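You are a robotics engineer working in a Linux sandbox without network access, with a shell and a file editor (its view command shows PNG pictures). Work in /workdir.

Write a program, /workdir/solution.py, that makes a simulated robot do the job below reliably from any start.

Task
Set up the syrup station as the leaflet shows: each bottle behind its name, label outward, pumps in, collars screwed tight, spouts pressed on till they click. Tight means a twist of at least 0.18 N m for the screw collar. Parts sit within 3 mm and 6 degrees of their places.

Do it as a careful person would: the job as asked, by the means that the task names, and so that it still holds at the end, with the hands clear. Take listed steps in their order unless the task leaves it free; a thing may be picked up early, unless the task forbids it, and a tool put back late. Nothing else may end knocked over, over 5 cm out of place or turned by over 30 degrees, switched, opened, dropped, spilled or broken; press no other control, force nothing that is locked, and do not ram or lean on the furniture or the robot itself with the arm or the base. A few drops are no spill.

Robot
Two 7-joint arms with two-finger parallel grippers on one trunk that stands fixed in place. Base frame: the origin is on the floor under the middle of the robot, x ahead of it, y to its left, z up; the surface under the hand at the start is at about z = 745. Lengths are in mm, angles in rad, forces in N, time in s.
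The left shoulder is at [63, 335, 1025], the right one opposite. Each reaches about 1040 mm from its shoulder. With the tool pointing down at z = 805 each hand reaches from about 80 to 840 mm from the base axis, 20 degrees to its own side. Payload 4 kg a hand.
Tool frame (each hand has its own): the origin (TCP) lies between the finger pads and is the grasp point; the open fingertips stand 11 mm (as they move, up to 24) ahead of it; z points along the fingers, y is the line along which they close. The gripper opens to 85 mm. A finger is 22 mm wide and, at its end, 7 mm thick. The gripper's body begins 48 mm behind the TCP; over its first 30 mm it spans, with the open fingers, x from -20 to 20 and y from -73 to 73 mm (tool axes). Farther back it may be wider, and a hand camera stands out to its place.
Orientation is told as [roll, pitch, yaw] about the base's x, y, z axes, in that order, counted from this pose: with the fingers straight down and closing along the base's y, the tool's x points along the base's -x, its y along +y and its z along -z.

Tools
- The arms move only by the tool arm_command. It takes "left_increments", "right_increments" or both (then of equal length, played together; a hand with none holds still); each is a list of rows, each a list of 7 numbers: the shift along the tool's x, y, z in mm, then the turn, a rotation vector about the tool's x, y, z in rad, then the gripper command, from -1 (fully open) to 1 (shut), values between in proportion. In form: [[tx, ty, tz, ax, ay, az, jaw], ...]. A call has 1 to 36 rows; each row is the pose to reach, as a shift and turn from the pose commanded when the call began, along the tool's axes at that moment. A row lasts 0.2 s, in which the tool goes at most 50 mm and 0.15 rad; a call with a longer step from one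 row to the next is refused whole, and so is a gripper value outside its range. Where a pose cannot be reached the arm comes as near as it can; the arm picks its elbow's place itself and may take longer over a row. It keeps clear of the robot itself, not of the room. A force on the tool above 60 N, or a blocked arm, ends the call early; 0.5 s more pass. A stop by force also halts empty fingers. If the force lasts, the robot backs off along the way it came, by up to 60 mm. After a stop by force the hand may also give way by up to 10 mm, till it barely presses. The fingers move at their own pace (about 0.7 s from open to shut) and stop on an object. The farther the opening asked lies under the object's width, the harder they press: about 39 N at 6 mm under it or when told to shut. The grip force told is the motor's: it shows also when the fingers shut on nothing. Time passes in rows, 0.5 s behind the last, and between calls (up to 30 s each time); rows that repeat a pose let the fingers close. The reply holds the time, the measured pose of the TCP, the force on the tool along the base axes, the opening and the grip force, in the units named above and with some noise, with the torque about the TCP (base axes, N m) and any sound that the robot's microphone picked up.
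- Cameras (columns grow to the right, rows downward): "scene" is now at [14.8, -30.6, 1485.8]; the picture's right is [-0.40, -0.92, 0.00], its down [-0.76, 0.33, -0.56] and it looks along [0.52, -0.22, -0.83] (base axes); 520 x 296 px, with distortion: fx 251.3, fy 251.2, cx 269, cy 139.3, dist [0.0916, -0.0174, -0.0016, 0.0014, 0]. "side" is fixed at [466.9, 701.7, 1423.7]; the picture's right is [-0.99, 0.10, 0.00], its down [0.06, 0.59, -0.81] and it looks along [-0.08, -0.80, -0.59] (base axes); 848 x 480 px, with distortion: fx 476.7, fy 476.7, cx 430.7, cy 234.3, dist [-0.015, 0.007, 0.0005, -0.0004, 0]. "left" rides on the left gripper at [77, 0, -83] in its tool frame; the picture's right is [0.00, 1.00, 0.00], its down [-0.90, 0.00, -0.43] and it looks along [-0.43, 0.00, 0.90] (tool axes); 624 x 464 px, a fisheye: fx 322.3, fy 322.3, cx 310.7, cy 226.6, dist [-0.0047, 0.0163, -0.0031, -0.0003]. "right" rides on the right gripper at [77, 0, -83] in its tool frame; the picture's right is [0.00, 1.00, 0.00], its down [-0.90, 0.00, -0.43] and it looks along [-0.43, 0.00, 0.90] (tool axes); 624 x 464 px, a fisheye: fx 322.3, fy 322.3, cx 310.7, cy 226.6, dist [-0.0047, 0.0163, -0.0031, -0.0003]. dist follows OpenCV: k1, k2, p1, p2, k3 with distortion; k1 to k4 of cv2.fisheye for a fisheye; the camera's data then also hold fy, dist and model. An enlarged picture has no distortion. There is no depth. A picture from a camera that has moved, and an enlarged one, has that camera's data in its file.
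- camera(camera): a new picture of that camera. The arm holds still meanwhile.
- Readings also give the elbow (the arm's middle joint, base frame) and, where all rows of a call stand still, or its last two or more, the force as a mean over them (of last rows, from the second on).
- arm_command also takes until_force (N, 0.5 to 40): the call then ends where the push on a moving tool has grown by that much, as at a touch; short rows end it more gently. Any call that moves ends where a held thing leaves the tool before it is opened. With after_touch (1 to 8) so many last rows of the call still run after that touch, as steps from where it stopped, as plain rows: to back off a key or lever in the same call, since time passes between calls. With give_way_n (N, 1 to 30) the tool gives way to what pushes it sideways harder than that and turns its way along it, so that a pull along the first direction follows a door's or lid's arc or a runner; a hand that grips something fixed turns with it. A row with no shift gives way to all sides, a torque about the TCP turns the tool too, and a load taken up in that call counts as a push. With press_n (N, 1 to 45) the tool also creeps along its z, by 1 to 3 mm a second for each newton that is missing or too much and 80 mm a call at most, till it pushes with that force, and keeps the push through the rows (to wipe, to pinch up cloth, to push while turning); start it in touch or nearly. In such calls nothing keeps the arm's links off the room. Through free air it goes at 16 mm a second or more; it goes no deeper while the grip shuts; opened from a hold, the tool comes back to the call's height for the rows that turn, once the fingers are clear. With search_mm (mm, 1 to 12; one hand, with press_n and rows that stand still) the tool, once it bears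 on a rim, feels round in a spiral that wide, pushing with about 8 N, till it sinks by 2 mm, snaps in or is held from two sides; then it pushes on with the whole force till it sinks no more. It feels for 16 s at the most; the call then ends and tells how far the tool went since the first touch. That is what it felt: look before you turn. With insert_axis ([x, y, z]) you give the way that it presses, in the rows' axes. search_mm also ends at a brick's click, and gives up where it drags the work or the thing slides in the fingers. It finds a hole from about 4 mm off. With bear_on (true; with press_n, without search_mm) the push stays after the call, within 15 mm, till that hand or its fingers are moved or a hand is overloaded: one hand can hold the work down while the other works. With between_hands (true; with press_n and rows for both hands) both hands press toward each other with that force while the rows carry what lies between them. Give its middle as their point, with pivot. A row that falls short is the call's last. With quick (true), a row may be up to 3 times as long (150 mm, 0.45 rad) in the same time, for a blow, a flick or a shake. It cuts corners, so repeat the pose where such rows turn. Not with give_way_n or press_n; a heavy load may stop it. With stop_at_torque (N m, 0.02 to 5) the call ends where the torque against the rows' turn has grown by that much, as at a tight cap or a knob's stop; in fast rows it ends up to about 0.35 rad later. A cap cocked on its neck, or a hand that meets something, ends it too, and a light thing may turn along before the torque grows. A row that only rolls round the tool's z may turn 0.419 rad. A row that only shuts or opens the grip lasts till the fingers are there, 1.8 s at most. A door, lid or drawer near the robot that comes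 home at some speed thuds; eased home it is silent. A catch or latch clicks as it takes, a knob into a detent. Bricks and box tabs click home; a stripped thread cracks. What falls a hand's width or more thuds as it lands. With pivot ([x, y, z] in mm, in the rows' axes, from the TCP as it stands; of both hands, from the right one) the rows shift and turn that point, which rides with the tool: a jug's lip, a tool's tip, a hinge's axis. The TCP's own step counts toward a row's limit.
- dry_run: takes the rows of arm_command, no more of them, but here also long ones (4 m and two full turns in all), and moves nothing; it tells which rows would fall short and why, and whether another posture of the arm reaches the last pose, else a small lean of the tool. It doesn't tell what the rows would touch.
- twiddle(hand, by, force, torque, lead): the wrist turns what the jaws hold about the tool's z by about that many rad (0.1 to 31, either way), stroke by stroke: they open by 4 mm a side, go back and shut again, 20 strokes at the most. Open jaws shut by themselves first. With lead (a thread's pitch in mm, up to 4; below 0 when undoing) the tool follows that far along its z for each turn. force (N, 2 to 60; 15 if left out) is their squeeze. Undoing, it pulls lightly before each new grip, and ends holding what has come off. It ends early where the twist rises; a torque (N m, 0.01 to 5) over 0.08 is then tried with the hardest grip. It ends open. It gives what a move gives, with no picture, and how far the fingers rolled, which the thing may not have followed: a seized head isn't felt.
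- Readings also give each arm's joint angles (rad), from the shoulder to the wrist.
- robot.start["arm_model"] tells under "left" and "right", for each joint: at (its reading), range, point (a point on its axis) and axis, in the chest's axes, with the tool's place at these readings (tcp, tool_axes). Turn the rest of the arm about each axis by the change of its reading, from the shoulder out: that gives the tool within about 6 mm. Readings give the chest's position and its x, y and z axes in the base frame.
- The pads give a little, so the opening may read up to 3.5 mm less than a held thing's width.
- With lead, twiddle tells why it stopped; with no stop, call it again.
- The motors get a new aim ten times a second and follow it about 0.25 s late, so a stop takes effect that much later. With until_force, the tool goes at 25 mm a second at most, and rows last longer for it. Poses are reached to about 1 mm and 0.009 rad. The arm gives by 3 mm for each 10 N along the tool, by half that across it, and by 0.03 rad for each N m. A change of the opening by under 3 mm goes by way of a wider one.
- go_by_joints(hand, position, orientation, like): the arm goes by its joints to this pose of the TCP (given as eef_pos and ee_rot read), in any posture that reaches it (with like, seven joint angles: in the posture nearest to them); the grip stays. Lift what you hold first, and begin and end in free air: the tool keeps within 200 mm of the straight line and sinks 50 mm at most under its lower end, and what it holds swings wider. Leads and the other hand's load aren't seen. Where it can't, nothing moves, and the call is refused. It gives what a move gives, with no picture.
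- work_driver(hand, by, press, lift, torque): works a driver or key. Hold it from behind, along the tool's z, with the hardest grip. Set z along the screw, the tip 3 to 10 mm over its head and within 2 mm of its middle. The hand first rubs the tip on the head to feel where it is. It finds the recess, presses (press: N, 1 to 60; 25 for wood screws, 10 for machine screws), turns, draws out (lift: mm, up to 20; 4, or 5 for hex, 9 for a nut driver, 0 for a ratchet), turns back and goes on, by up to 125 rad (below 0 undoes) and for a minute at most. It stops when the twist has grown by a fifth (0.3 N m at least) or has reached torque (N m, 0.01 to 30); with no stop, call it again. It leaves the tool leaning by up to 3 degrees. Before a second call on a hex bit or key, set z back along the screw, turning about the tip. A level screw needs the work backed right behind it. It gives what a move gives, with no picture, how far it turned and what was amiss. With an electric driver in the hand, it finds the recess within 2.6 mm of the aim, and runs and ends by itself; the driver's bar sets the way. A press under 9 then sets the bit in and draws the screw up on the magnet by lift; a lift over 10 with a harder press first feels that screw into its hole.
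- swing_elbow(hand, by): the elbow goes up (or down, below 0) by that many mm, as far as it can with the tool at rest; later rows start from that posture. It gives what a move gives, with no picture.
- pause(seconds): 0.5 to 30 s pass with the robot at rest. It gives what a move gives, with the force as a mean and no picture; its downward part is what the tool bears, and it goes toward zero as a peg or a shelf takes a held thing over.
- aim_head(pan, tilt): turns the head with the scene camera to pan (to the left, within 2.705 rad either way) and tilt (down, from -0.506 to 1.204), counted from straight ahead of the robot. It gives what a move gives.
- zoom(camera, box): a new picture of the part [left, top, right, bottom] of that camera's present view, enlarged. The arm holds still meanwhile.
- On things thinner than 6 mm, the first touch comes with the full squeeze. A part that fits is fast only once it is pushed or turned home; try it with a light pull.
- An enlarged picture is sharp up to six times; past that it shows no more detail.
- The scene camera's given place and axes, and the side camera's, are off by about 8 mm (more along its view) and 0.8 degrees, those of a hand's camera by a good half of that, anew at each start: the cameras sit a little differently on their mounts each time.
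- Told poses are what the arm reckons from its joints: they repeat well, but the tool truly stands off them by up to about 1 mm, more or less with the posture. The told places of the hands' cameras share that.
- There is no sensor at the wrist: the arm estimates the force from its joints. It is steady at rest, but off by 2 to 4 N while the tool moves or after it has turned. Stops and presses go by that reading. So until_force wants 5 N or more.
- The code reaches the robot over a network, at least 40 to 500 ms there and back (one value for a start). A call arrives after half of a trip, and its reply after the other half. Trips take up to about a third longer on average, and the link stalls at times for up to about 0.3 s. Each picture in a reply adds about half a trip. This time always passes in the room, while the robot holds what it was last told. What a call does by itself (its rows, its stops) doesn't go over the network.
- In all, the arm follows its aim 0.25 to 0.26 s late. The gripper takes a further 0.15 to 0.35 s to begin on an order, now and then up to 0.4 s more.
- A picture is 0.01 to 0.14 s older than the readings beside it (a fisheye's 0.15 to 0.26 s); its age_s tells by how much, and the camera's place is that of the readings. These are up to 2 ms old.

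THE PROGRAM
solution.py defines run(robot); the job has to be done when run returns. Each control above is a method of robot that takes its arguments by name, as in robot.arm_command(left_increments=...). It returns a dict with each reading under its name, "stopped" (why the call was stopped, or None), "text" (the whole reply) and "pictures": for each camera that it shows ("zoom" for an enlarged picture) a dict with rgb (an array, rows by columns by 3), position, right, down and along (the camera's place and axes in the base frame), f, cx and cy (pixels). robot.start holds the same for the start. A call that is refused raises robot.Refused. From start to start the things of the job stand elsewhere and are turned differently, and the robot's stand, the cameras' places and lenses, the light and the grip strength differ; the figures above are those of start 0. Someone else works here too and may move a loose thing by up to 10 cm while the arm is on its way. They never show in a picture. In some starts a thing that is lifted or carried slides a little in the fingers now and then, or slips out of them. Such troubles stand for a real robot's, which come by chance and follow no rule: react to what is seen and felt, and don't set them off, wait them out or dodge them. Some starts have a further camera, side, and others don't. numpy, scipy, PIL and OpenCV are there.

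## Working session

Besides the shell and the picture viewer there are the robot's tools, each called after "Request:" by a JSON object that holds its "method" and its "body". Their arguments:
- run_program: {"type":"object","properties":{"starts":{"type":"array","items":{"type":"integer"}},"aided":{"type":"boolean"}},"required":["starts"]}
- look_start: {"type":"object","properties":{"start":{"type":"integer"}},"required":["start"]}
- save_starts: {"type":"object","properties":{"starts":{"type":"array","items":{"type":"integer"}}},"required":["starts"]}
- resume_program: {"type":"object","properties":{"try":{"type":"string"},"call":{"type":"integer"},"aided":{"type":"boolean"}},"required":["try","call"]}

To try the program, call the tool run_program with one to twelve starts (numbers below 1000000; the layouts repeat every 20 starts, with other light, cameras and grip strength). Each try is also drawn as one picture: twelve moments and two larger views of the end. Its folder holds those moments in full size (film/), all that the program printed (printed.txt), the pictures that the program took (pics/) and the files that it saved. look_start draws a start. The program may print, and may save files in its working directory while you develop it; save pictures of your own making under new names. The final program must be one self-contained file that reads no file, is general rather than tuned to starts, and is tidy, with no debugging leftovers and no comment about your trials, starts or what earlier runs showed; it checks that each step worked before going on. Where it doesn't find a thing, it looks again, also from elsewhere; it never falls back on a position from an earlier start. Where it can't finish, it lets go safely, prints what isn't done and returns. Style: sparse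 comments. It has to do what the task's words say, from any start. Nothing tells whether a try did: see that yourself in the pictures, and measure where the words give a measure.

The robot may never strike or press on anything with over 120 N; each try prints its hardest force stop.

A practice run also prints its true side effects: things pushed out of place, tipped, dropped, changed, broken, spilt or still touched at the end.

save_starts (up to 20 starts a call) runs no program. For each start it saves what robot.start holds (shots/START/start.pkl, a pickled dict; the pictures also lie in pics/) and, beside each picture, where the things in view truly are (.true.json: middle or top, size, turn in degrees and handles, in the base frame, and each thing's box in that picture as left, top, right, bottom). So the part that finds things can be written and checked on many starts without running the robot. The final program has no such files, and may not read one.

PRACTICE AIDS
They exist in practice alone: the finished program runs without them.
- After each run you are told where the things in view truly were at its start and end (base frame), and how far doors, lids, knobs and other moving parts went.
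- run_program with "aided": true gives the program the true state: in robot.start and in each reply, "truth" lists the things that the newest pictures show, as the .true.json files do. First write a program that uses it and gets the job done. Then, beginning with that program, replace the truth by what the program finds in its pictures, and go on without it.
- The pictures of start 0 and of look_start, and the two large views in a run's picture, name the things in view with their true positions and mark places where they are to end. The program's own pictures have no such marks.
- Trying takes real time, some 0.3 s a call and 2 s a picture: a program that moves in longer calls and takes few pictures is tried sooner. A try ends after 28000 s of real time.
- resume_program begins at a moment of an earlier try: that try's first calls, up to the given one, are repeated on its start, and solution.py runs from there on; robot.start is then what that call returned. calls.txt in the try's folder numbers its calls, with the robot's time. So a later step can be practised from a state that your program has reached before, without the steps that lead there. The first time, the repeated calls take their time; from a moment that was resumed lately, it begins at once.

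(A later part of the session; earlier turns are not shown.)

View /workdir/v/scenes.png

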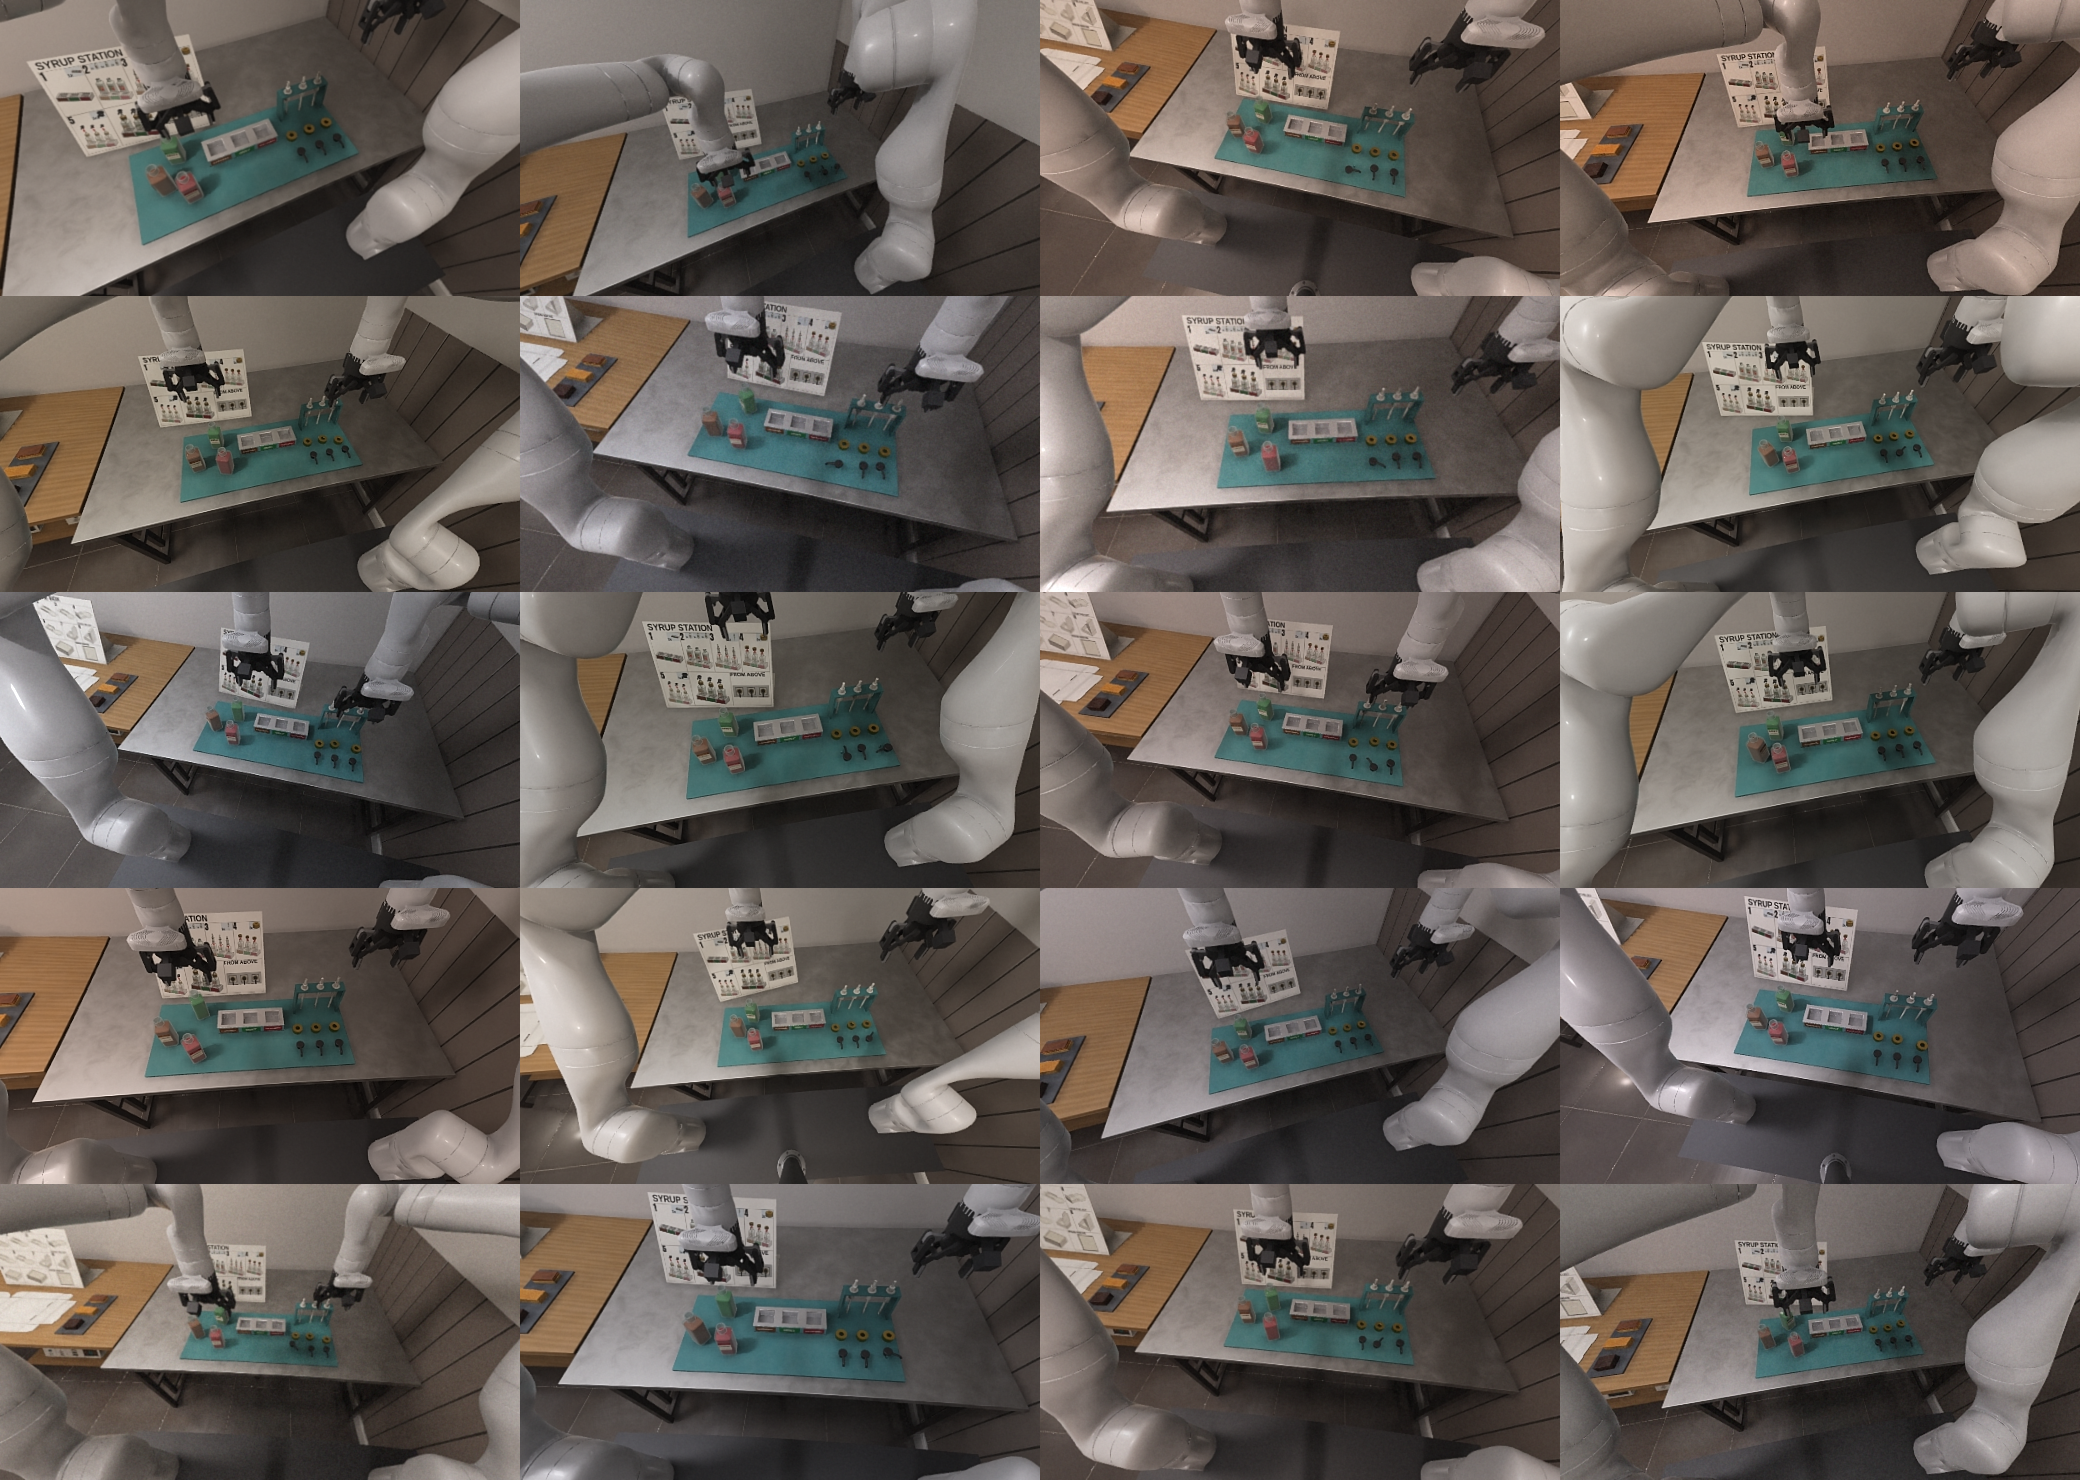

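```bash
cd /workdir && cat > base.py <<'E'
import numpy as np, cv2
from scipy.spatial.transform import Rotation as Rot
R0=np.diag([-1.,1,-1])
def ori(yaw=0,pitch=0,roll=0): return Rot.from_euler('xyz',[roll,pitch,yaw]).as_matrix()@R0
class Arm:
    def __init__(s,robot,side,st):
        s.robot,s.side,s.st=robot,side,st
        s.p=s.pos().copy(); s.R=s.rot(); s.jaw=-1.
        if st['r'][side+'_grip_force']>3: s.jaw=1.
    def pos(s): return np.array(s.st['r'][s.side+'_eef_pos'],float)
    def rot(s): return Rot.from_euler('xyz',s.st['r'][s.side+'_ee_rot']).as_matrix()@R0
    def get(s,k): return s.st['r'][s.side+'_'+k]
    def sync(s): s.p=s.pos(); s.R=s.rot()
    def show(s,tag=''):
        r=s.st['r']
        extra=[l for l in r['text'].split('\n') if not l.startswith(('time','left_','right_','chest','head','pictures'))]
        print(tag,'t',r['time'],'p',s.get('eef_pos'),'r',s.get('ee_rot'),'F',s.get('ft_force'),'T',s.get('ft_torque'),'gap',s.get('finger_gap'),s.get('grip_force'),'stop',r['stopped'],extra)
    def rows(s,rows,**k):
        s.st['r']=s.robot.arm_command(**{s.side+'_increments':[[float(x) for x in r] for r in rows]},**k)
        return s.st['r']
    def go(s,p=None,R=None,jaw=None,step=40,hold=0,**k):
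        p=s.p if p is None else np.array(p,float); R=s.R if R is None else R
        if jaw is not None: s.jaw=jaw
        d=s.R.T@(p-s.p); w=Rot.from_matrix(s.R.T@R).as_rotvec()
        n=int(min(36-hold,max(1,np.ceil(np.linalg.norm(d)/step),np.ceil(np.linalg.norm(w)/.13))))
        rows=[[*(d*i/n),*(w*i/n),s.jaw] for i in range(1,n+1)]
        r=s.rows(rows+[rows[-1]]*hold,**k)
        if r['stopped'] or k: s.sync()
        else: s.p,s.R=p,R
        return r
    def gap(s,mm): return s.go(jaw=float(np.clip(1-2*mm/85,-1,1)))
def arms(robot):
    st={'r':robot.start}
    return Arm(robot,'left',st),Arm(robot,'right',st)
def save(r,name,cam='zoom'):
    p=r['pictures'][cam]
    cv2.imwrite(name+'.png',p['rgb'][:,:,::-1])
    import pickle; pickle.dump(p,open(name+'.pkl','wb'))
    return p
def project(c,P):
    d=np.atleast_2d(np.array(P,float))-c['position']
    X=np.stack([d@c['right'],d@c['down'],d@c['along']],-1)
    K=np.array([[c['f'],0,c['cx']],[0,c.get('fy',c['f']),c['cy']],[0,0,1]])
    if c.get('model')=='fisheye': return cv2.fisheye.projectPoints(X[None],np.zeros(3),np.zeros(3),K,np.array(c['dist']))[0][0]
    return cv2.projectPoints(X,np.zeros(3),np.zeros(3),K,np.array(c.get('dist',np.zeros(5)),float))[0][:,0]
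def zoomat(robot,cam,P,half,name,c=None):
    c=c or robot.camera(camera=cam)['pictures'][cam]
    u,v=project(c,P)[0]; h=half*c['f']/np.linalg.norm(np.array(P)-c['position'])
    H,W=c['rgb'].shape[:2]
    r=robot.zoom(camera=cam,box=[int(max(0,u-h)),int(max(0,v-h*.75)),int(min(W,u+h)),int(min(H,v+h*.75))])
    p=save(r,name); print(name,{a:(b if a!='rgb' else b.shape) for a,b in p.items()})
    return c
E
cat > e1.py <<'E'
def run(robot):
    L,R=arms(robot)
    r=L.go([400,350,1100]); L.show(); print(r['text'],list(r['pictures']),list(r))
    r=robot.aim_head(pan=0.17,tilt=0.75); print(r['text'],list(r['pictures']))
    zoomat(robot,'scene',[717,127,878],250,'leaf_scene')
    L.go([520,127,1060],ori(0,-0.6)); L.show()
    save(robot.camera(camera='left'),'leaf_left','left')
    L.go([480,127,1130],ori(0,-0.6)); L.show()
    c=zoomat(robot,'left',[717,127,878],230,'leaf_l')
    for i,y in enumerate([260,127,0]):
        zoomat(robot,'left',[735,y,915],90,f'leaf_a{i}',c)
        zoomat(robot,'left',[670,y,810],90,f'leaf_b{i}',c)
    L.go([380,300,1100],ori())
    R.go([450,-375,930],ori(0,-0.7)); R.show()
    c=zoomat(robot,'right',[525,-375,860],130,'pumps')
    zoomat(robot,'right',[525,-375,900],45,'pump',c)
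    R.go([330,-363,850],ori(0,-0.4)); R.show()
    c=zoomat(robot,'right',[345,-363,768],45,'spout')
    zoomat(robot,'right',[345,-295,768],45,'spout2',c)
    R.go([410,-363,850],ori(0,-0.4)); R.show()
    zoomat(robot,'right',[430,-363,768],40,'collar')
    R.go([380,-125,900],ori(0,-0.3)); R.show()
    zoomat(robot,'right',[475,-125,775],140,'caddy')
    R.go([300,-100,1000],ori(0,-0.3)); R.show()
    R.go([310,65,940],ori(0,-0.5)); R.show()
    zoomat(robot,'right',[365,65,840],100,'bottle')
E
cat base.py e1.py > solution.py
```

```text
(no output)
```

Request:
{"method": "run_program", "body": {"starts": [0], "aided": true}}

```text
start 0: the program crashed; ended at 20 s after 23 calls; force stops 0; side effects: none; picture: runs/003_start0/film.png
truly, at the start (base frame, mm): caramel syrup bottle middle [419.0, 132.0, 822.0], turned -170.0 degrees; syrup pump middle [525.0, -320.0, 845.0], turned -90.0 degrees; mint syrup bottle middle [510.0, 80.0, 822.0], turned -102.0 degrees; syrup pump middle [525.0, -375.0, 845.0], turned -90.0 degrees; raspberry syrup bottle middle [365.0, 65.0, 822.0], turned -85.0 degrees; syrup pump middle [525.0, -430.0, 845.0], turned -90.0 degrees; screw collar middle [430.0, -295.0, 766.0], turned -90.0 degrees; pump spout middle [345.0, -295.0, 768.0], turned -90.0 degrees; screw collar middle [430.0, -363.0, 766.0], turned -90.0 degrees; pump spout middle [345.0, -363.0, 768.0], turned -90.0 degrees; screw collar middle [430.0, -431.0, 766.0], turned -90.0 degrees; pump spout middle [345.0, -431.0, 768.0], turned -90.0 degrees; syrup caddy middle [475.0, -125.0, 775.0], turned -90.0 degrees; teal parts board middle [435.0, -125.0, 814.0], turned -90.0 degrees; syrup station leaflet middle [717.0, 127.0, 878.0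], turned -95.0 degrees
truly, at the end (base frame, mm): caramel syrup bottle middle [419.0, 132.0, 822.0], turned -170.0 degrees; syrup pump middle [525.0, -320.0, 845.0], turned -90.0 degrees; mint syrup bottle middle [510.0, 80.0, 822.0], turned -102.0 degrees; syrup pump middle [525.0, -375.0, 845.0], turned -90.0 degrees; raspberry syrup bottle middle [365.0, 65.0, 822.0], turned -85.0 degrees; syrup pump middle [525.0, -430.0, 845.0], turned -90.0 degrees; screw collar middle [430.0, -295.0, 766.0], turned -90.0 degrees; pump spout middle [345.0, -295.0, 768.0], turned -90.0 degrees; screw collar middle [430.0, -363.0, 766.0], turned -90.0 degrees; pump spout middle [345.0, -363.0, 768.0], turned -90.0 degrees; screw collar middle [430.0, -431.0, 766.0], turned -90.0 degrees; pump spout middle [345.0, -431.0, 768.0], turned -90.0 degrees; teal parts board middle [435.0, -125.0, 814.0], turned -90.0 degrees; syrup caddy middle [475.0, -125.0, 775.0], turned -90.0 degrees
e-03]), 'down': array([0.5032, 0.0013, 0.8642]), 'along': array([ 0.8642, -0.0018, -0.5032]), 'f': 1450.3, 'cx': 310.2, 'cy': 830.2, 'age_s': 0.205, 'rgb': (624, 624, 3)}
leaf_a2 {'position': array([ 370.1,  126.6, 1155.2]), 'right': array([ 8.e-04,  1.e+00, -2.e-03]), 'down': array([0.5032, 0.0013, 0.8642]), 'along': array([ 0.8642, -0.0018, -0.5032]), 'f': 1399.5, 'cx': 740.1, 'cy': 401.9, 'age_s': 0.208, 'rgb': (624, 624, 3)}
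leaf_b2 {'position': array([ 370.1,  126.6, 1155.2]), 'right': array([ 8.e-04,  1.e+00, -2.e-03]), 'down': array([0.5032, 0.0013, 0.8642]), 'along': array([ 0.8642, -0.0018, -0.5032]), 'f': 1364.0, 'cx': 742.6, 'cy': 808.8, 'age_s': 0.199, 'rgb': (624, 624, 3)}
 t 17.6 p [450.1, -374.6, 929.8] r [-0.002, -0.7, 0.002] F [0.8, -0.7, 0.7] T [0.11, 0.25, -0.03] gap 85.3 0.1 stop None ["right joints allow a turn about the tool's z of: [1.396, -6.283]"]
pumps {'position': array([ 337.2, -374.9,  943.3]), 'right': array([-6.e-04,  1.e+00,  2.e-04]), 'down': array([4.131e-01, 1.000e-04, 9.107e-01]), 'along': array([ 9.107e-01,  5.000e-04, -4.131e-01]), 'f': 385.9, 'cx': 313.3, 'cy': 307.4, 'age_s': 0.246, 'rgb': (624, 624, 3)}
pump {'position': array([ 337.2, -374.9,  943.3]), 'right': array([-4.e-04,  1.e+00,  3.e-04]), 'down': array([ 0.4133, -0.    ,  0.9106]), 'along': array([ 9.106e-01,  4.000e-04, -4.133e-01]), 'f': 1243.7, 'cx': 317.1, 'cy': 48.7, 'age_s': 0.226, 'rgb': (624, 624, 3)}
 t 19.6 p [433.9, -373.1, 919.1] r [0.001, -0.658, 0.0] F [0.9, -2.0, -0.3] T [0.36, 0.19, 0.24] gap 85.3 0.0 stop None ['right hand out of reach, approached as far as the arm can: row 1 (row 1: joint 4 at its end (1 is at the shoulder); short by 17.0 mm and 0.035 rad)', "right joints allow a turn about the tool's z of: [1.396, -6.283]"]
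Traceback (most recent call last):
  File "solution.py", line 70, in run
    c=zoomat(robot,'right',[345,-363,768],45,'spout')
  File "solution.py", line 50, in zoomat
    r=robot.zoom(camera=cam,box=[int(max(0,u-h)),int(max(0,v-h*.75)),int(min(W,u+h)),int(min(H,v+h*.75))])
Refused: -23 is not a number from 0 to 464
```

```bash
cd /workdir/runs/003_start0 && ls . pics film; head -c 3000 printed.txt; cat calls.txt | cut -c1-200 | head -30
```

```text
.:
calls.txt
film
film.png
leaf_a0.pkl
leaf_a0.png
leaf_a1.pkl
leaf_a1.png
leaf_a2.pkl
leaf_a2.png
leaf_b0.pkl
leaf_b0.png
leaf_b1.pkl
leaf_b1.png
leaf_b2.pkl
leaf_b2.png
leaf_l.pkl
leaf_l.png
leaf_left.pkl
leaf_left.png
leaf_scene.pkl
leaf_scene.png
pics
printed.txt
pump.pkl
pump.png
pumps.pkl
pumps.png
solution.py

film:
00_0s.png
01_0s.png
02_5s.png
03_5s.png
04_5s.png
05_5s.png
06_12s.png
07_12s.png
08_18s.png
09_18s.png
10_20s.png
11_20s.png

pics:
000_left.json
000_left.png
000_right.json
000_right.png
000_scene.json
000_scene.png
000_side.json
000_side.png
004_scene.json
004_scene.png
005_zoom.json
005_zoom.png
007_left.json
007_left.png
009_left.json
009_left.png
010_zoom.json
010_zoom.png
011_zoom.json
011_zoom.png
012_zoom.json
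012_zoom.png
013_zoom.json
013_zoom.png
014_zoom.json
014_zoom.png
015_zoom.json
015_zoom.png
016_zoom.json
016_zoom.png
021_right.json
021_right.png
022_zoom.json
022_zoom.png
023_zoom.json
023_zoom.png
025_right.json
025_right.png
 t 3.7 p [400.5, 350.0, 1100.3] r [-0.002, 0.0, 0.0] F [0.1, -0.7, -1.0] T [0.01, 0.07, -0.04] gap 85.3 0.1 stop None ["left joints allow a turn about the tool's z of: [0.0, -6.109]"]
time: 3.7
left_eef_pos: [400.5, 350.0, 1100.3]
left_ee_rot: [-0.002, 0.0, 0.0]
left_ft_force: [0.1, -0.7, -1.0]
left_ft_torque: [0.01, 0.07, -0.04]
left_finger_gap: 85.3
left_grip_force: 0.1
left_joint angles: [-0.932, 0.157, -1.009, 1.59, 0.133, 1.468, 3.056]
left_elbow: [88.9, 384.0, 1441.2]
right_eef_pos: [399.4, -489.9, 1113.3]
right_ee_rot: [0.0, 0.0, -0.002]
right_ft_force: [-0.4, -0.6, -0.8]
right_ft_torque: [0.14, -0.06, -0.04]
right_finger_gap: 85.3
right_grip_force: 0.0
right_joint angles: [0.11, 0.155, 0.67, 1.501, -0.098, 1.518, -2.585]
right_elbow: [128.8, -329.0, 1440.1]
left joints allow a turn about the tool's z of: [0.0, -6.109]
chest position: [0.1, -0.1, 1024.7]
chest axes: [[1.0, 0.0, 0.0], [0.0, 1.0, 0.0], [0.0, 0.0, 1.0]]
head pan, tilt: [-0.408, 0.974] [] ['stopped', 'text', 'time', 'left_eef_pos', 'left_ee_rot', 'left_ft_force', 'left_ft_torque', 'left_finger_gap', 'left_grip_force', 'left_joint angles', 'left_elbow', 'right_eef_pos', 'right_ee_rot', 'right_ft_force', 'right_ft_torque', 'right_finger_gap', 'right_grip_force', 'right_joint angles', 'right_elbow', "left joints allow a turn about the tool's z of", 'chest position', 'chest axes', 'head pan, tilt', 'truth', 'pictures']
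time: 5.2
left_eef_pos: [400.3, 349.8, 1100.2]
left_ee_rot: [0.0, 0.0, 0.0]
left_ft_force: [-0.3, -1.2, -1.0]
left_ft_torque: [0.12, 0.0, -0.02]
left_finger_gap: 85.3
left_grip_force: 0.2
left_joint angles: [-0.929, 0.157, -1.007, 1.59, 0.133, 1.468, 3.056]
left_elbow: [88.9, 383.2, 1441.1]
right_eef_pos: [399.3, -489.8, 1113.4]
right_ee_rot: [0.0, -0.002, -0.002]
right_ft_force: [-1.2, -0.2, -0.2]
right_ft_torque: [0.08, -0.18, -0.05]
right_finger_gap: 85.3
right_grip_force: 0.1
right_joint angles: [0.11, 0.155, 0.67, 1.501, -0.098, 1.517, -2.585]
right_elbow: [128.8, -329.0, 1440.1]
chest position: [0.1, -0.1, 1024.7]
chest axes: [[1.0, 0.0, 0.0], [0.0, 1.0, 0.0], [0.0, 0.0, 1.0]]
head pan, tilt: [0.168, 0.752] []
leaf_scene {'position': array([  33.2,   15.1, 1504.4]), 'right': array([ 0.1665, -0.986 ,  0.    ]), 'down': array([-0.6737, -0.1137, -0.7302]), 'along': array([ 0.72  ,  0.1216, -0.6832]), 'f': 737.1, 'cx': 258.7, 'cy': 161.3, 'age_s': 0.024, 'rgb': (295, 520, 3)}
 t 7.6 p [520.1, 126.5, 1060.5] r [-0.002, -0.595, 0.002] F [0.8, 1.2, -1.4] T [-0.15, -0.02, -0.12] gap 85.3 0.0 stop None ["left joints allow a turn about the tool's z of: [1.396, -5.236]"]
 t 9.0 p [480.3, 127.3, 1130.1] r [-0.003, -0.598, 0.002] F [-0.3, 0.7, -1.8] T [-0.13, -0.18, 0.14] gap 85.3 0.0 stop None ["left joints allow a turn about the tool's z of: [0.873, -5.236]"]
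leaf_l {'position': array([ 370. ,  126.6, 1155.4]), 'right': array([ 9.0e-04,  1.0e+00, -2.2e-03]), 'down': array([0.5027, 0.0014, 0.8645]), 'along': array([ 0.8645, -0.0019, -0.5027]), 'f': 487.0, 'cx': 311.2, 'cy1 3.7 s arm_command
2 5.2 s aim_head
3 5.3 s camera
4 5.5 s zoom
5 7.6 s arm_command
6 7.7 s camera
7 9.0 s arm_command
8 9.1 s camera
9 9.2 s zoom
10 9.4 s zoom
11 9.6 s zoom
12 9.8 s zoom
13 9.9 s zoom
14 10.1 s zoom
15 10.3 s zoom
16 12.2 s arm_command
17 17.6 s arm_command
18 17.8 s camera
19 17.9 s zoom
20 18.1 s zoom
21 19.6 s arm_command
22 19.7 s camera
```

View /workdir/runs/003_start0/leaf_l.png

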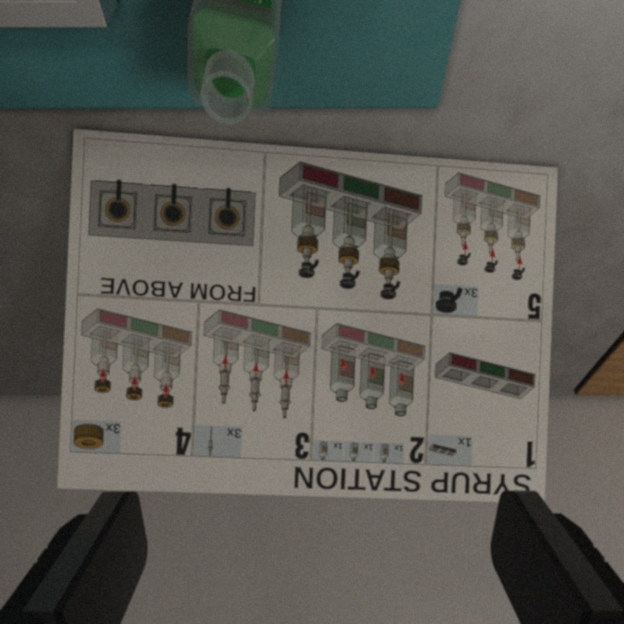

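```bash
cd /workdir && cat > mont.py <<'E'
import sys
from PIL import Image, ImageDraw
out,cols,size=sys.argv[1],int(sys.argv[2]),int(sys.argv[3]); fs=sys.argv[4:]
rot=size<0; size=abs(size)
ims=[Image.open(f).convert('RGB') for f in fs]
ims=[i.resize((size,int(size*i.height/i.width)),Image.LANCZOS) for i in ims]
if rot: ims=[i.rotate(180) for i in ims]
h=max(i.height for i in ims)
W=Image.new('RGB',(size*cols,h*((len(ims)+cols-1)//cols)))
for k,i in enumerate(ims):
    ImageDraw.Draw(i).text((2,2),fs[k][-28:],fill=(255,255,0))
    W.paste(i,((k%cols)*size,(k//cols)*h))
W.save(out)
E
D=runs/003_start0; python3 mont.py v/m.png 3 -600 $D/leaf_a{0,1,2}.png $D/leaf_b{0,1,2}.png;  python3 mont.py v/m2.png 2 -624 $D/pumps.png $D/pump.png
```

```text
(no output)
```

View /workdir/v/m.png

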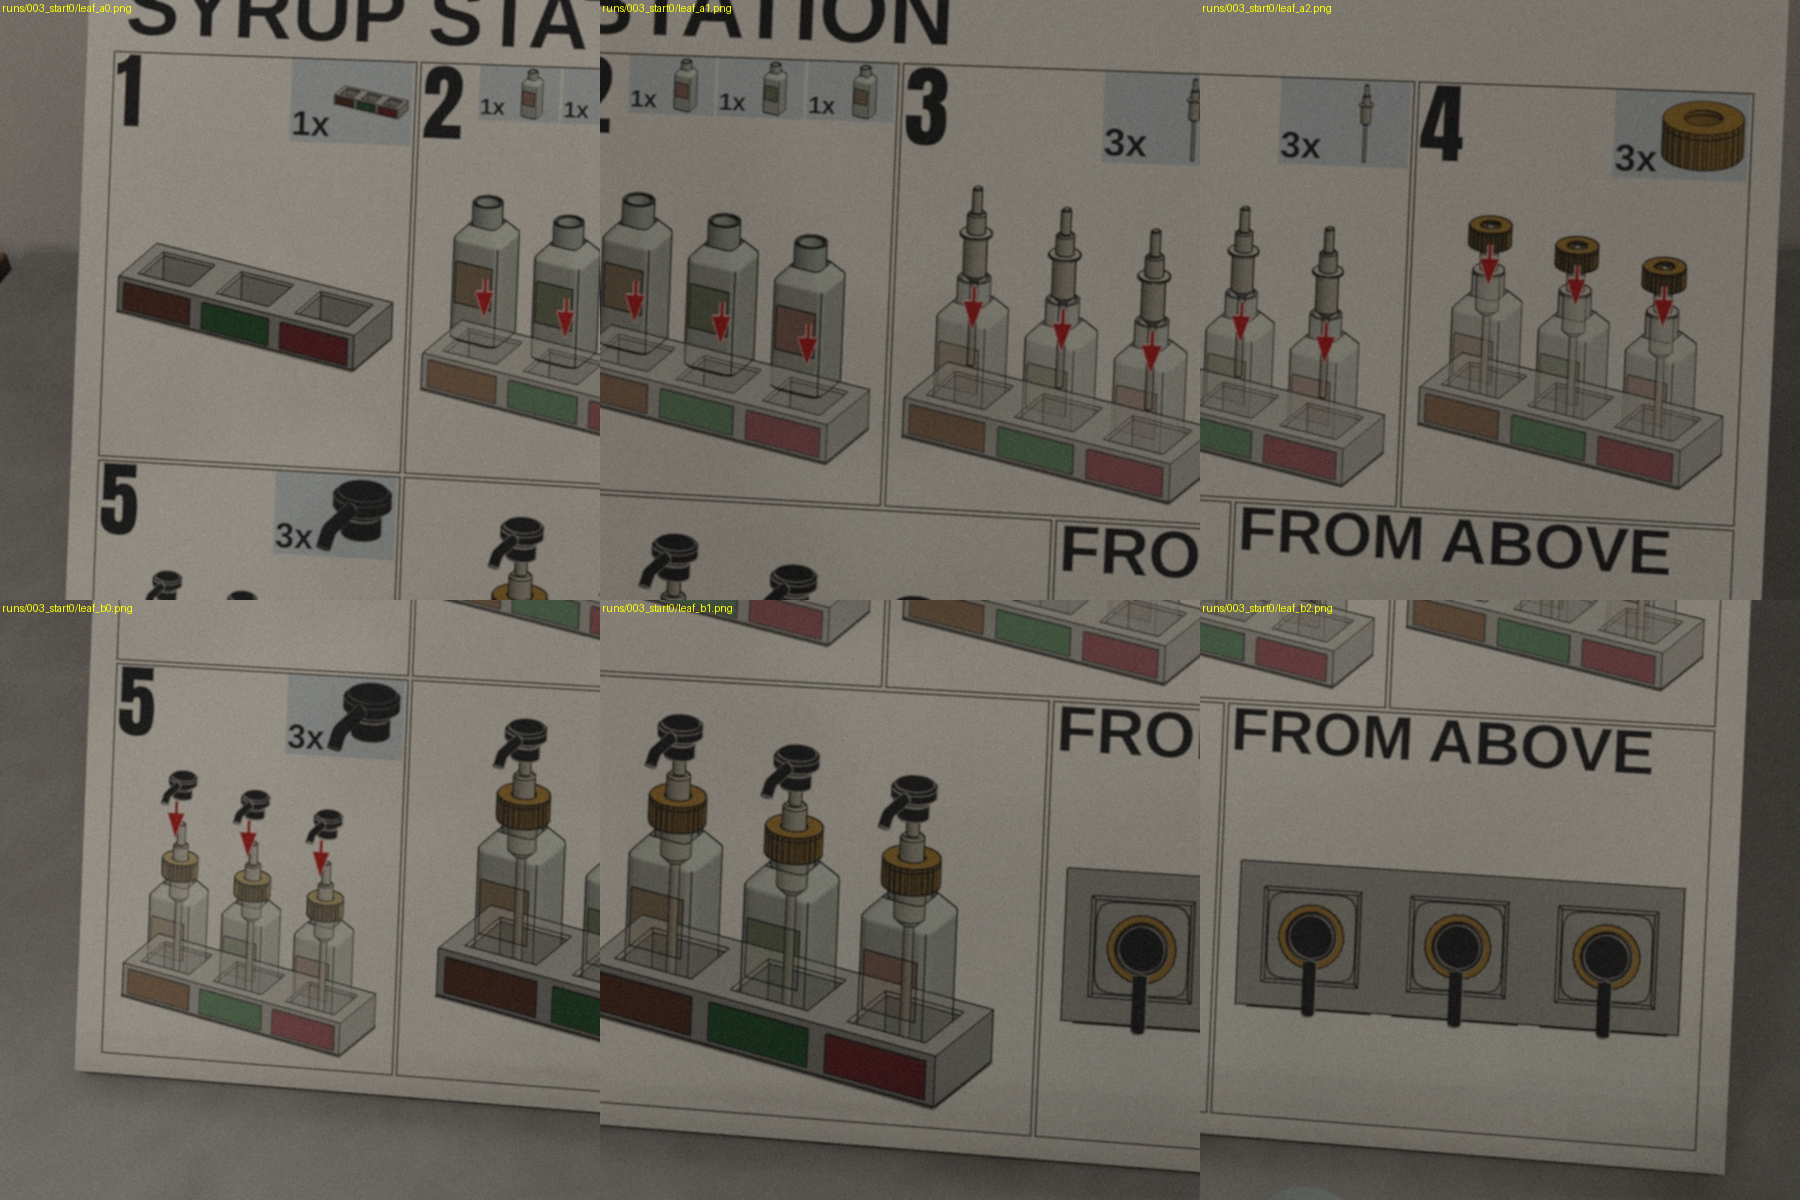

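View /workdir/v/m2.png

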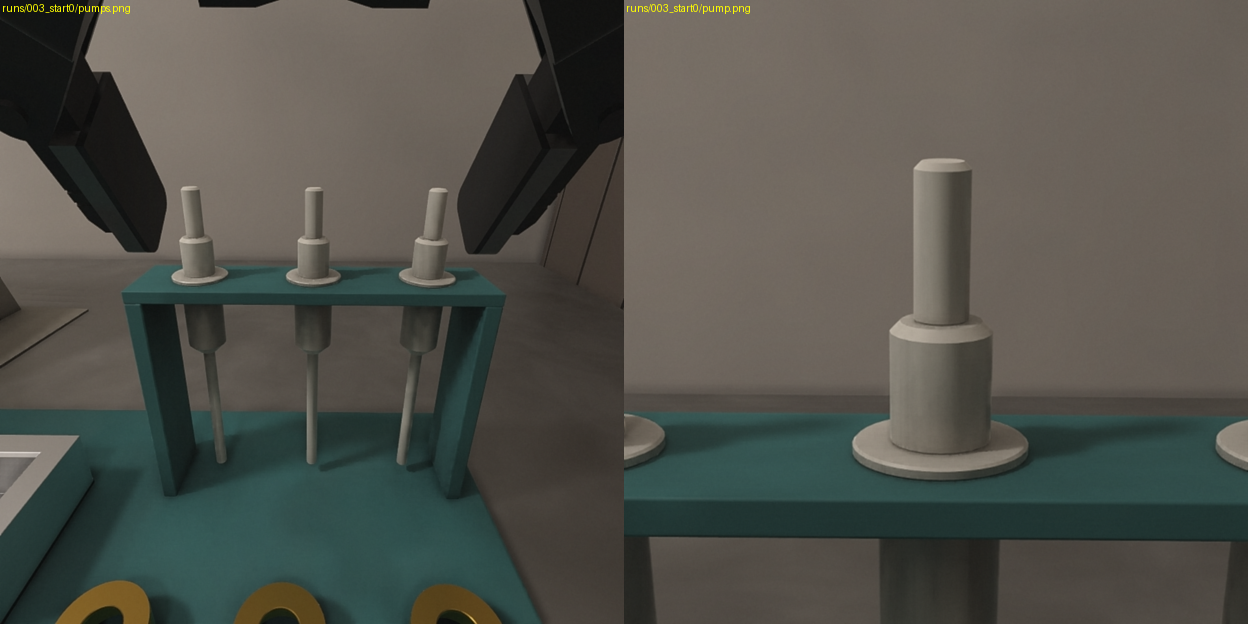

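```bash
cd /workdir && cat > e1.py <<'E'
def run(robot):
    L,R=arms(robot)
    R.go([440,-363,830],ori(0,-0.35)); R.show()
    c=zoomat(robot,'right',[455,-382,768],45,'spout')
    zoomat(robot,'right',[445,-295,768],45,'spout2',c)
    R.go([470,-363,830],ori(0,-0.35)); R.show()
    zoomat(robot,'right',[530,-363,768],40,'collar')
    R.go([470,-363,900],ori(0,0)); R.show()
    R.go([445,-225,900],ori(-1.57,-0.3)); R.show()
    R.go([445,-225,820],ori(-1.57,-0.7)); R.show()
    zoomat(robot,'right',[445,-295,768],50,'spout3')
    R.go([445,-225,1000],ori(0,0)); R.show()
    R.go([445,-425,1100],ori(0,0)); R.show()
    L.go([480,-125,1000],ori(0,0)); L.show()
    L.go([480,-125,880],ori(0,-0.3)); L.show()
    zoomat(robot,'left',[575,-125,775],140,'caddy')
    L.go([640,-125,940],ori(0,0)); L.show()
    c=zoomat(robot,'left',[575,-125,793],140,'caddytop')
    c=zoomat(robot,'left',[575,-125,793],45,'caddytop2',c)
    L.go([400,0,1000],ori(0,-0.3)); L.show()
    L.go([390,100,930],ori(0,-0.7)); L.show()
    c=zoomat(robot,'left',[465,65,830],90,'bottle')
    zoomat(robot,'left',[465,65,870],35,'bottle2',c)
    L.go([542,65,1000],ori(0,0)); L.show()
    c=zoomat(robot,'left',[465,65,887],40,'bottle3')
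    zoomat(robot,'left',[520,100,887],140,'bottle4',c)
    print(L.st['r']['truth'])
E
sed -i 's/p=save(r,name); print.*/p=save(r,name)/' base.py; cat base.py e1.py > solution.py
```

```text
(no output)
```

Request:
{"method": "run_program", "body": {"starts": [1], "aided": true}}

```text
start 1: the program ran to its end; ended at 37 s after 31 calls; force stops 0; side effects: none; picture: runs/004_start1/film.png
truly, at the start (base frame, mm): caramel syrup bottle middle [499.0, 156.0, 822.0], turned 124.0 degrees; syrup pump middle [625.0, -320.0, 845.0], turned -90.0 degrees; mint syrup bottle middle [598.0, 72.0, 822.0], turned 151.0 degrees; syrup pump middle [625.0, -375.0, 845.0], turned -90.0 degrees; raspberry syrup bottle middle [465.0, 65.0, 822.0], turned -85.0 degrees; syrup pump middle [625.0, -430.0, 845.0], turned -90.0 degrees; screw collar middle [530.0, -295.0, 766.0], turned -90.0 degrees; pump spout middle [445.0, -295.0, 768.0], turned -90.0 degrees; screw collar middle [530.0, -363.0, 766.0], turned -90.0 degrees; pump spout middle [455.0, -382.0, 768.0], turned 83.0 degrees; screw collar middle [530.0, -431.0, 766.0], turned -90.0 degrees; pump spout middle [435.0, -442.0, 768.0], turned -128.0 degrees; teal parts board middle [535.0, -125.0, 814.0], turned -90.0 degrees; syrup caddy middle [575.0, -125.0, 775.0], turned -90.0 degrees
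truly, at the end (base frame, mm): caramel syrup bottle middle [499.0, 156.0, 822.0], turned 124.0 degrees; syrup pump middle [625.0, -320.0, 845.0], turned -90.0 degrees; mint syrup bottle middle [598.0, 72.0, 822.0], turned 151.0 degrees; syrup pump middle [625.0, -375.0, 845.0], turned -90.0 degrees; raspberry syrup bottle middle [465.0, 65.0, 822.0], turned -85.0 degrees; syrup pump middle [625.0, -430.0, 845.0], turned -90.0 degrees; screw collar middle [530.0, -295.0, 766.0], turned -90.0 degrees; pump spout middle [445.0, -295.0, 768.0], turned -90.0 degrees; screw collar middle [530.0, -363.0, 766.0], turned -90.0 degrees; pump spout middle [455.0, -382.0, 768.0], turned 83.0 degrees; screw collar middle [530.0, -431.0, 766.0], turned -90.0 degrees; pump spout middle [435.0, -442.0, 768.0], turned -128.0 degrees; syrup caddy middle [575.0, -125.0, 775.0], turned -90.0 degrees; teal parts board middle [535.0, -125.0, 814.0], turned -90.0 degrees; syrup station leaflet middle [871.0, 47.0, 878.0], turned -96.0 degrees
F [-0.4, 0.3, 1.1] T [-0.05, 0.04, -0.09] gap 85.1 0.1 stop None ["left joints allow a turn about the tool's z of: [2.443, -3.491]"]
 t 35.9 p [511.2, 64.7, 984.3] r [-0.007, -0.052, -0.005] F [-0.2, -0.9, -0.7] T [0.05, 0.06, 0.04] gap 85.1 0.1 stop None ["left joints allow a turn about the tool's z of: [1.222, -6.283]"]
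[{'name': 'caramel syrup bottle', 'centre': [499.0, 156.0, 822.0], 'size': [48.0, 48.0, 130.0], 'yaw': 124.0, 'tilt': 0, 'foot_top_z': [757.0, 887.0]}, {'name': 'syrup pump', 'centre': [625.0, -320.0, 845.0], 'size': [26.0, 26.0, 160.0], 'yaw': -90.0, 'tilt': 0, 'foot_top_z': [765.0, 925.0]}, {'name': 'mint syrup bottle', 'centre': [598.0, 72.0, 822.0], 'size': [48.0, 48.0, 130.0], 'yaw': 151.0, 'tilt': 0, 'foot_top_z': [757.0, 887.0]}, {'name': 'syrup pump', 'centre': [625.0, -375.0, 845.0], 'size': [26.0, 26.0, 160.0], 'yaw': -90.0, 'tilt': 0, 'foot_top_z': [765.0, 925.0]}, {'name': 'raspberry syrup bottle', 'centre': [465.0, 65.0, 822.0], 'size': [48.0, 48.0, 130.0], 'yaw': -85.0, 'tilt': 0, 'foot_top_z': [757.0, 887.0]}, {'name': 'syrup pump', 'centre': [625.0, -430.0, 845.0], 'size': [26.0, 26.0, 160.0], 'yaw': -90.0, 'tilt': 0, 'foot_top_z': [765.0, 925.0]}, {'name': 'screw collar', 'centre': [530.0, -295.0, 766.0], 'size': [36.0, 36.0, 18.0], 'yaw': -90.0, 'tilt': 0, 'foot_top_z': [757.0, 775.0]}, {'name': 'pump spout', 'centre': [445.0, -295.0, 768.0], 'size': [28.0, 59.0, 22.0], 'yaw': -90.0, 'tilt': 0, 'foot_top_z': [757.0, 779.0]}, {'name': 'screw collar', 'centre': [530.0, -363.0, 766.0], 'size': [36.0, 36.0, 18.0], 'yaw': -90.0, 'tilt': 0, 'foot_top_z': [757.0, 775.0]}, {'name': 'pump spout', 'centre': [455.0, -382.0, 768.0], 'size': [28.0, 59.0, 22.0], 'yaw': 83.0, 'tilt': 0, 'foot_top_z': [757.0, 779.0]}, {'name': 'screw collar', 'centre': [530.0, -431.0, 766.0], 'size': [36.0, 36.0, 18.0], 'yaw': -90.0, 'tilt': 0, 'foot_top_z': [757.0, 775.0]}, {'name': 'pump spout', 'centre': [435.0, -442.0, 768.0], 'size': [28.0, 59.0, 22.0], 'yaw': -128.0, 'tilt': 0, 'foot_top_z': [757.0, 779.0]}, {'name': 'syrup caddy', 'centre': [575.0, -125.0, 775.0], 'size': [240.0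, 80.0, 36.0], 'yaw': -90.0, 'tilt': 0, 'foot_top_z': [757.0, 793.0]}, {'name': 'teal parts board', 'centre': [535.0, -125.0, 814.0], 'size': [700.0, 300.0, 138.0], 'yaw': -90.0, 'tilt': 0, 'foot_top_z': [745.0, 883.0]}, {'name': 'syrup station leaflet', 'centre': [871.0, 47.0, 878.0], 'size': [420.0, 193.0, 265.0], 'yaw': -96.0, 'tilt': 0, 'foot_top_z': [745.0, 1010.0]}]
```

```bash
cd /workdir && D=runs/004_start1; grep '^ t' $D/printed.txt | cut -c1-300; python3 mont.py v/m.png 4 -500 $D/{spout,spout2,spout3,collar,caddy,caddytop,caddytop2,bottle,bottle2,bottle3,bottle4}.png
```

```text
 t 2.9 p [439.2, -363.0, 829.8] r [-0.003, -0.343, 0.005] F [1.6, 0.2, 0.4] T [0.08, 0.2, 0.05] gap 85.1 0.2 stop None ["right joints allow a turn about the tool's z of: [1.396, -6.283]"]
 t 4.6 p [469.4, -363.6, 829.3] r [-0.003, -0.345, 0.002] F [-1.0, -0.2, 1.0] T [-0.06, -0.22, -0.02] gap 85.1 0.0 stop None ["right joints allow a turn about the tool's z of: [1.396, -6.283]"]
 t 7.7 p [469.9, -362.3, 899.6] r [-0.002, -0.002, 0.0] F [1.1, 0.1, 0.1] T [0.09, 0.07, -0.04] gap 85.1 0.0 stop None ["right joints allow a turn about the tool's z of: [0.873, -6.283]"]
 t 10.5 p [457.8, -297.6, 899.7] r [-0.059, -0.143, -0.742] F [2.6, 1.8, -0.2] T [-0.05, 0.2, -0.16] gap 85.1 0.1 stop None ['right hand out of reach, approached as far as the arm can: row 7 (row 7: the arm would meet the other arm; short by 8.0 mm and 0.087 rad)', "right joints allow a turn about t
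 t 12.0 p [444.9, -292.7, 821.3] r [-0.073, -0.541, -0.721] F [0.4, 0.1, 2.8] T [0.29, 0.04, -0.12] gap 85.1 0.2 stop None ["right joints allow a turn about the tool's z of: [0.0, -6.283]"]
 t 15.8 p [473.4, -303.9, 999.6] r [0.157, 0.061, 0.813] F [-1.3, -1.1, -0.9] T [-0.05, -0.13, -0.18] gap 85.1 0.0 stop None ["right joints allow a turn about the tool's z of: [1.571, -5.411]"]
 t 18.7 p [631.1, -446.6, 1065.5] r [0.155, 0.059, 0.813] F [-1.6, 0.8, -1.3] T [-0.38, -0.11, 0.02] gap 85.1 0.1 stop None ["right joints allow a turn about the tool's z of: [1.047, -5.236]"]
 t 21.2 p [481.0, -125.4, 1001.3] r [0.002, -0.002, 0.002] F [-0.5, -0.7, -0.9] T [0.15, 0.08, -0.01] gap 85.1 0.1 stop None ["left joints allow a turn about the tool's z of: [0.873, -5.76]"]
 t 23.3 p [480.0, -125.2, 880.0] r [0.003, -0.299, -0.003] F [-0.2, -0.4, 0.2] T [0.04, 0.06, 0.05] gap 85.1 0.1 stop None ["left joints allow a turn about the tool's z of: [1.396, -5.934]"]
 t 26.3 p [613.4, -124.9, 929.6] r [-0.003, -0.052, -0.001] F [-0.7, 0.2, -1.4] T [-0.15, -0.07, 0.12] gap 85.1 0.0 stop None ['left hand out of reach, approached as far as the arm can: row 5 (row 5: joint 4 at its end (1 is at the shoulder); short by 29.0 mm and 0.052 rad)', "left joints allow a tu
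 t 30.2 p [370.1, 0.6, 977.0] r [-0.002, -0.354, -0.005] F [0.8, 0.4, 0.2] T [-0.01, 0.1, -0.03] gap 85.1 0.0 stop None ["left joints allow a turn about the tool's z of: [1.92, -5.76]"]
 t 32.3 p [364.1, 100.2, 906.1] r [-0.008, -0.752, 0.004] F [-0.4, 0.3, 1.1] T [-0.05, 0.04, -0.09] gap 85.1 0.1 stop None ["left joints allow a turn about the tool's z of: [2.443, -3.491]"]
 t 35.9 p [511.2, 64.7, 984.3] r [-0.007, -0.052, -0.005] F [-0.2, -0.9, -0.7] T [0.05, 0.06, 0.04] gap 85.1 0.1 stop None ["left joints allow a turn about the tool's z of: [1.222, -6.283]"]
```

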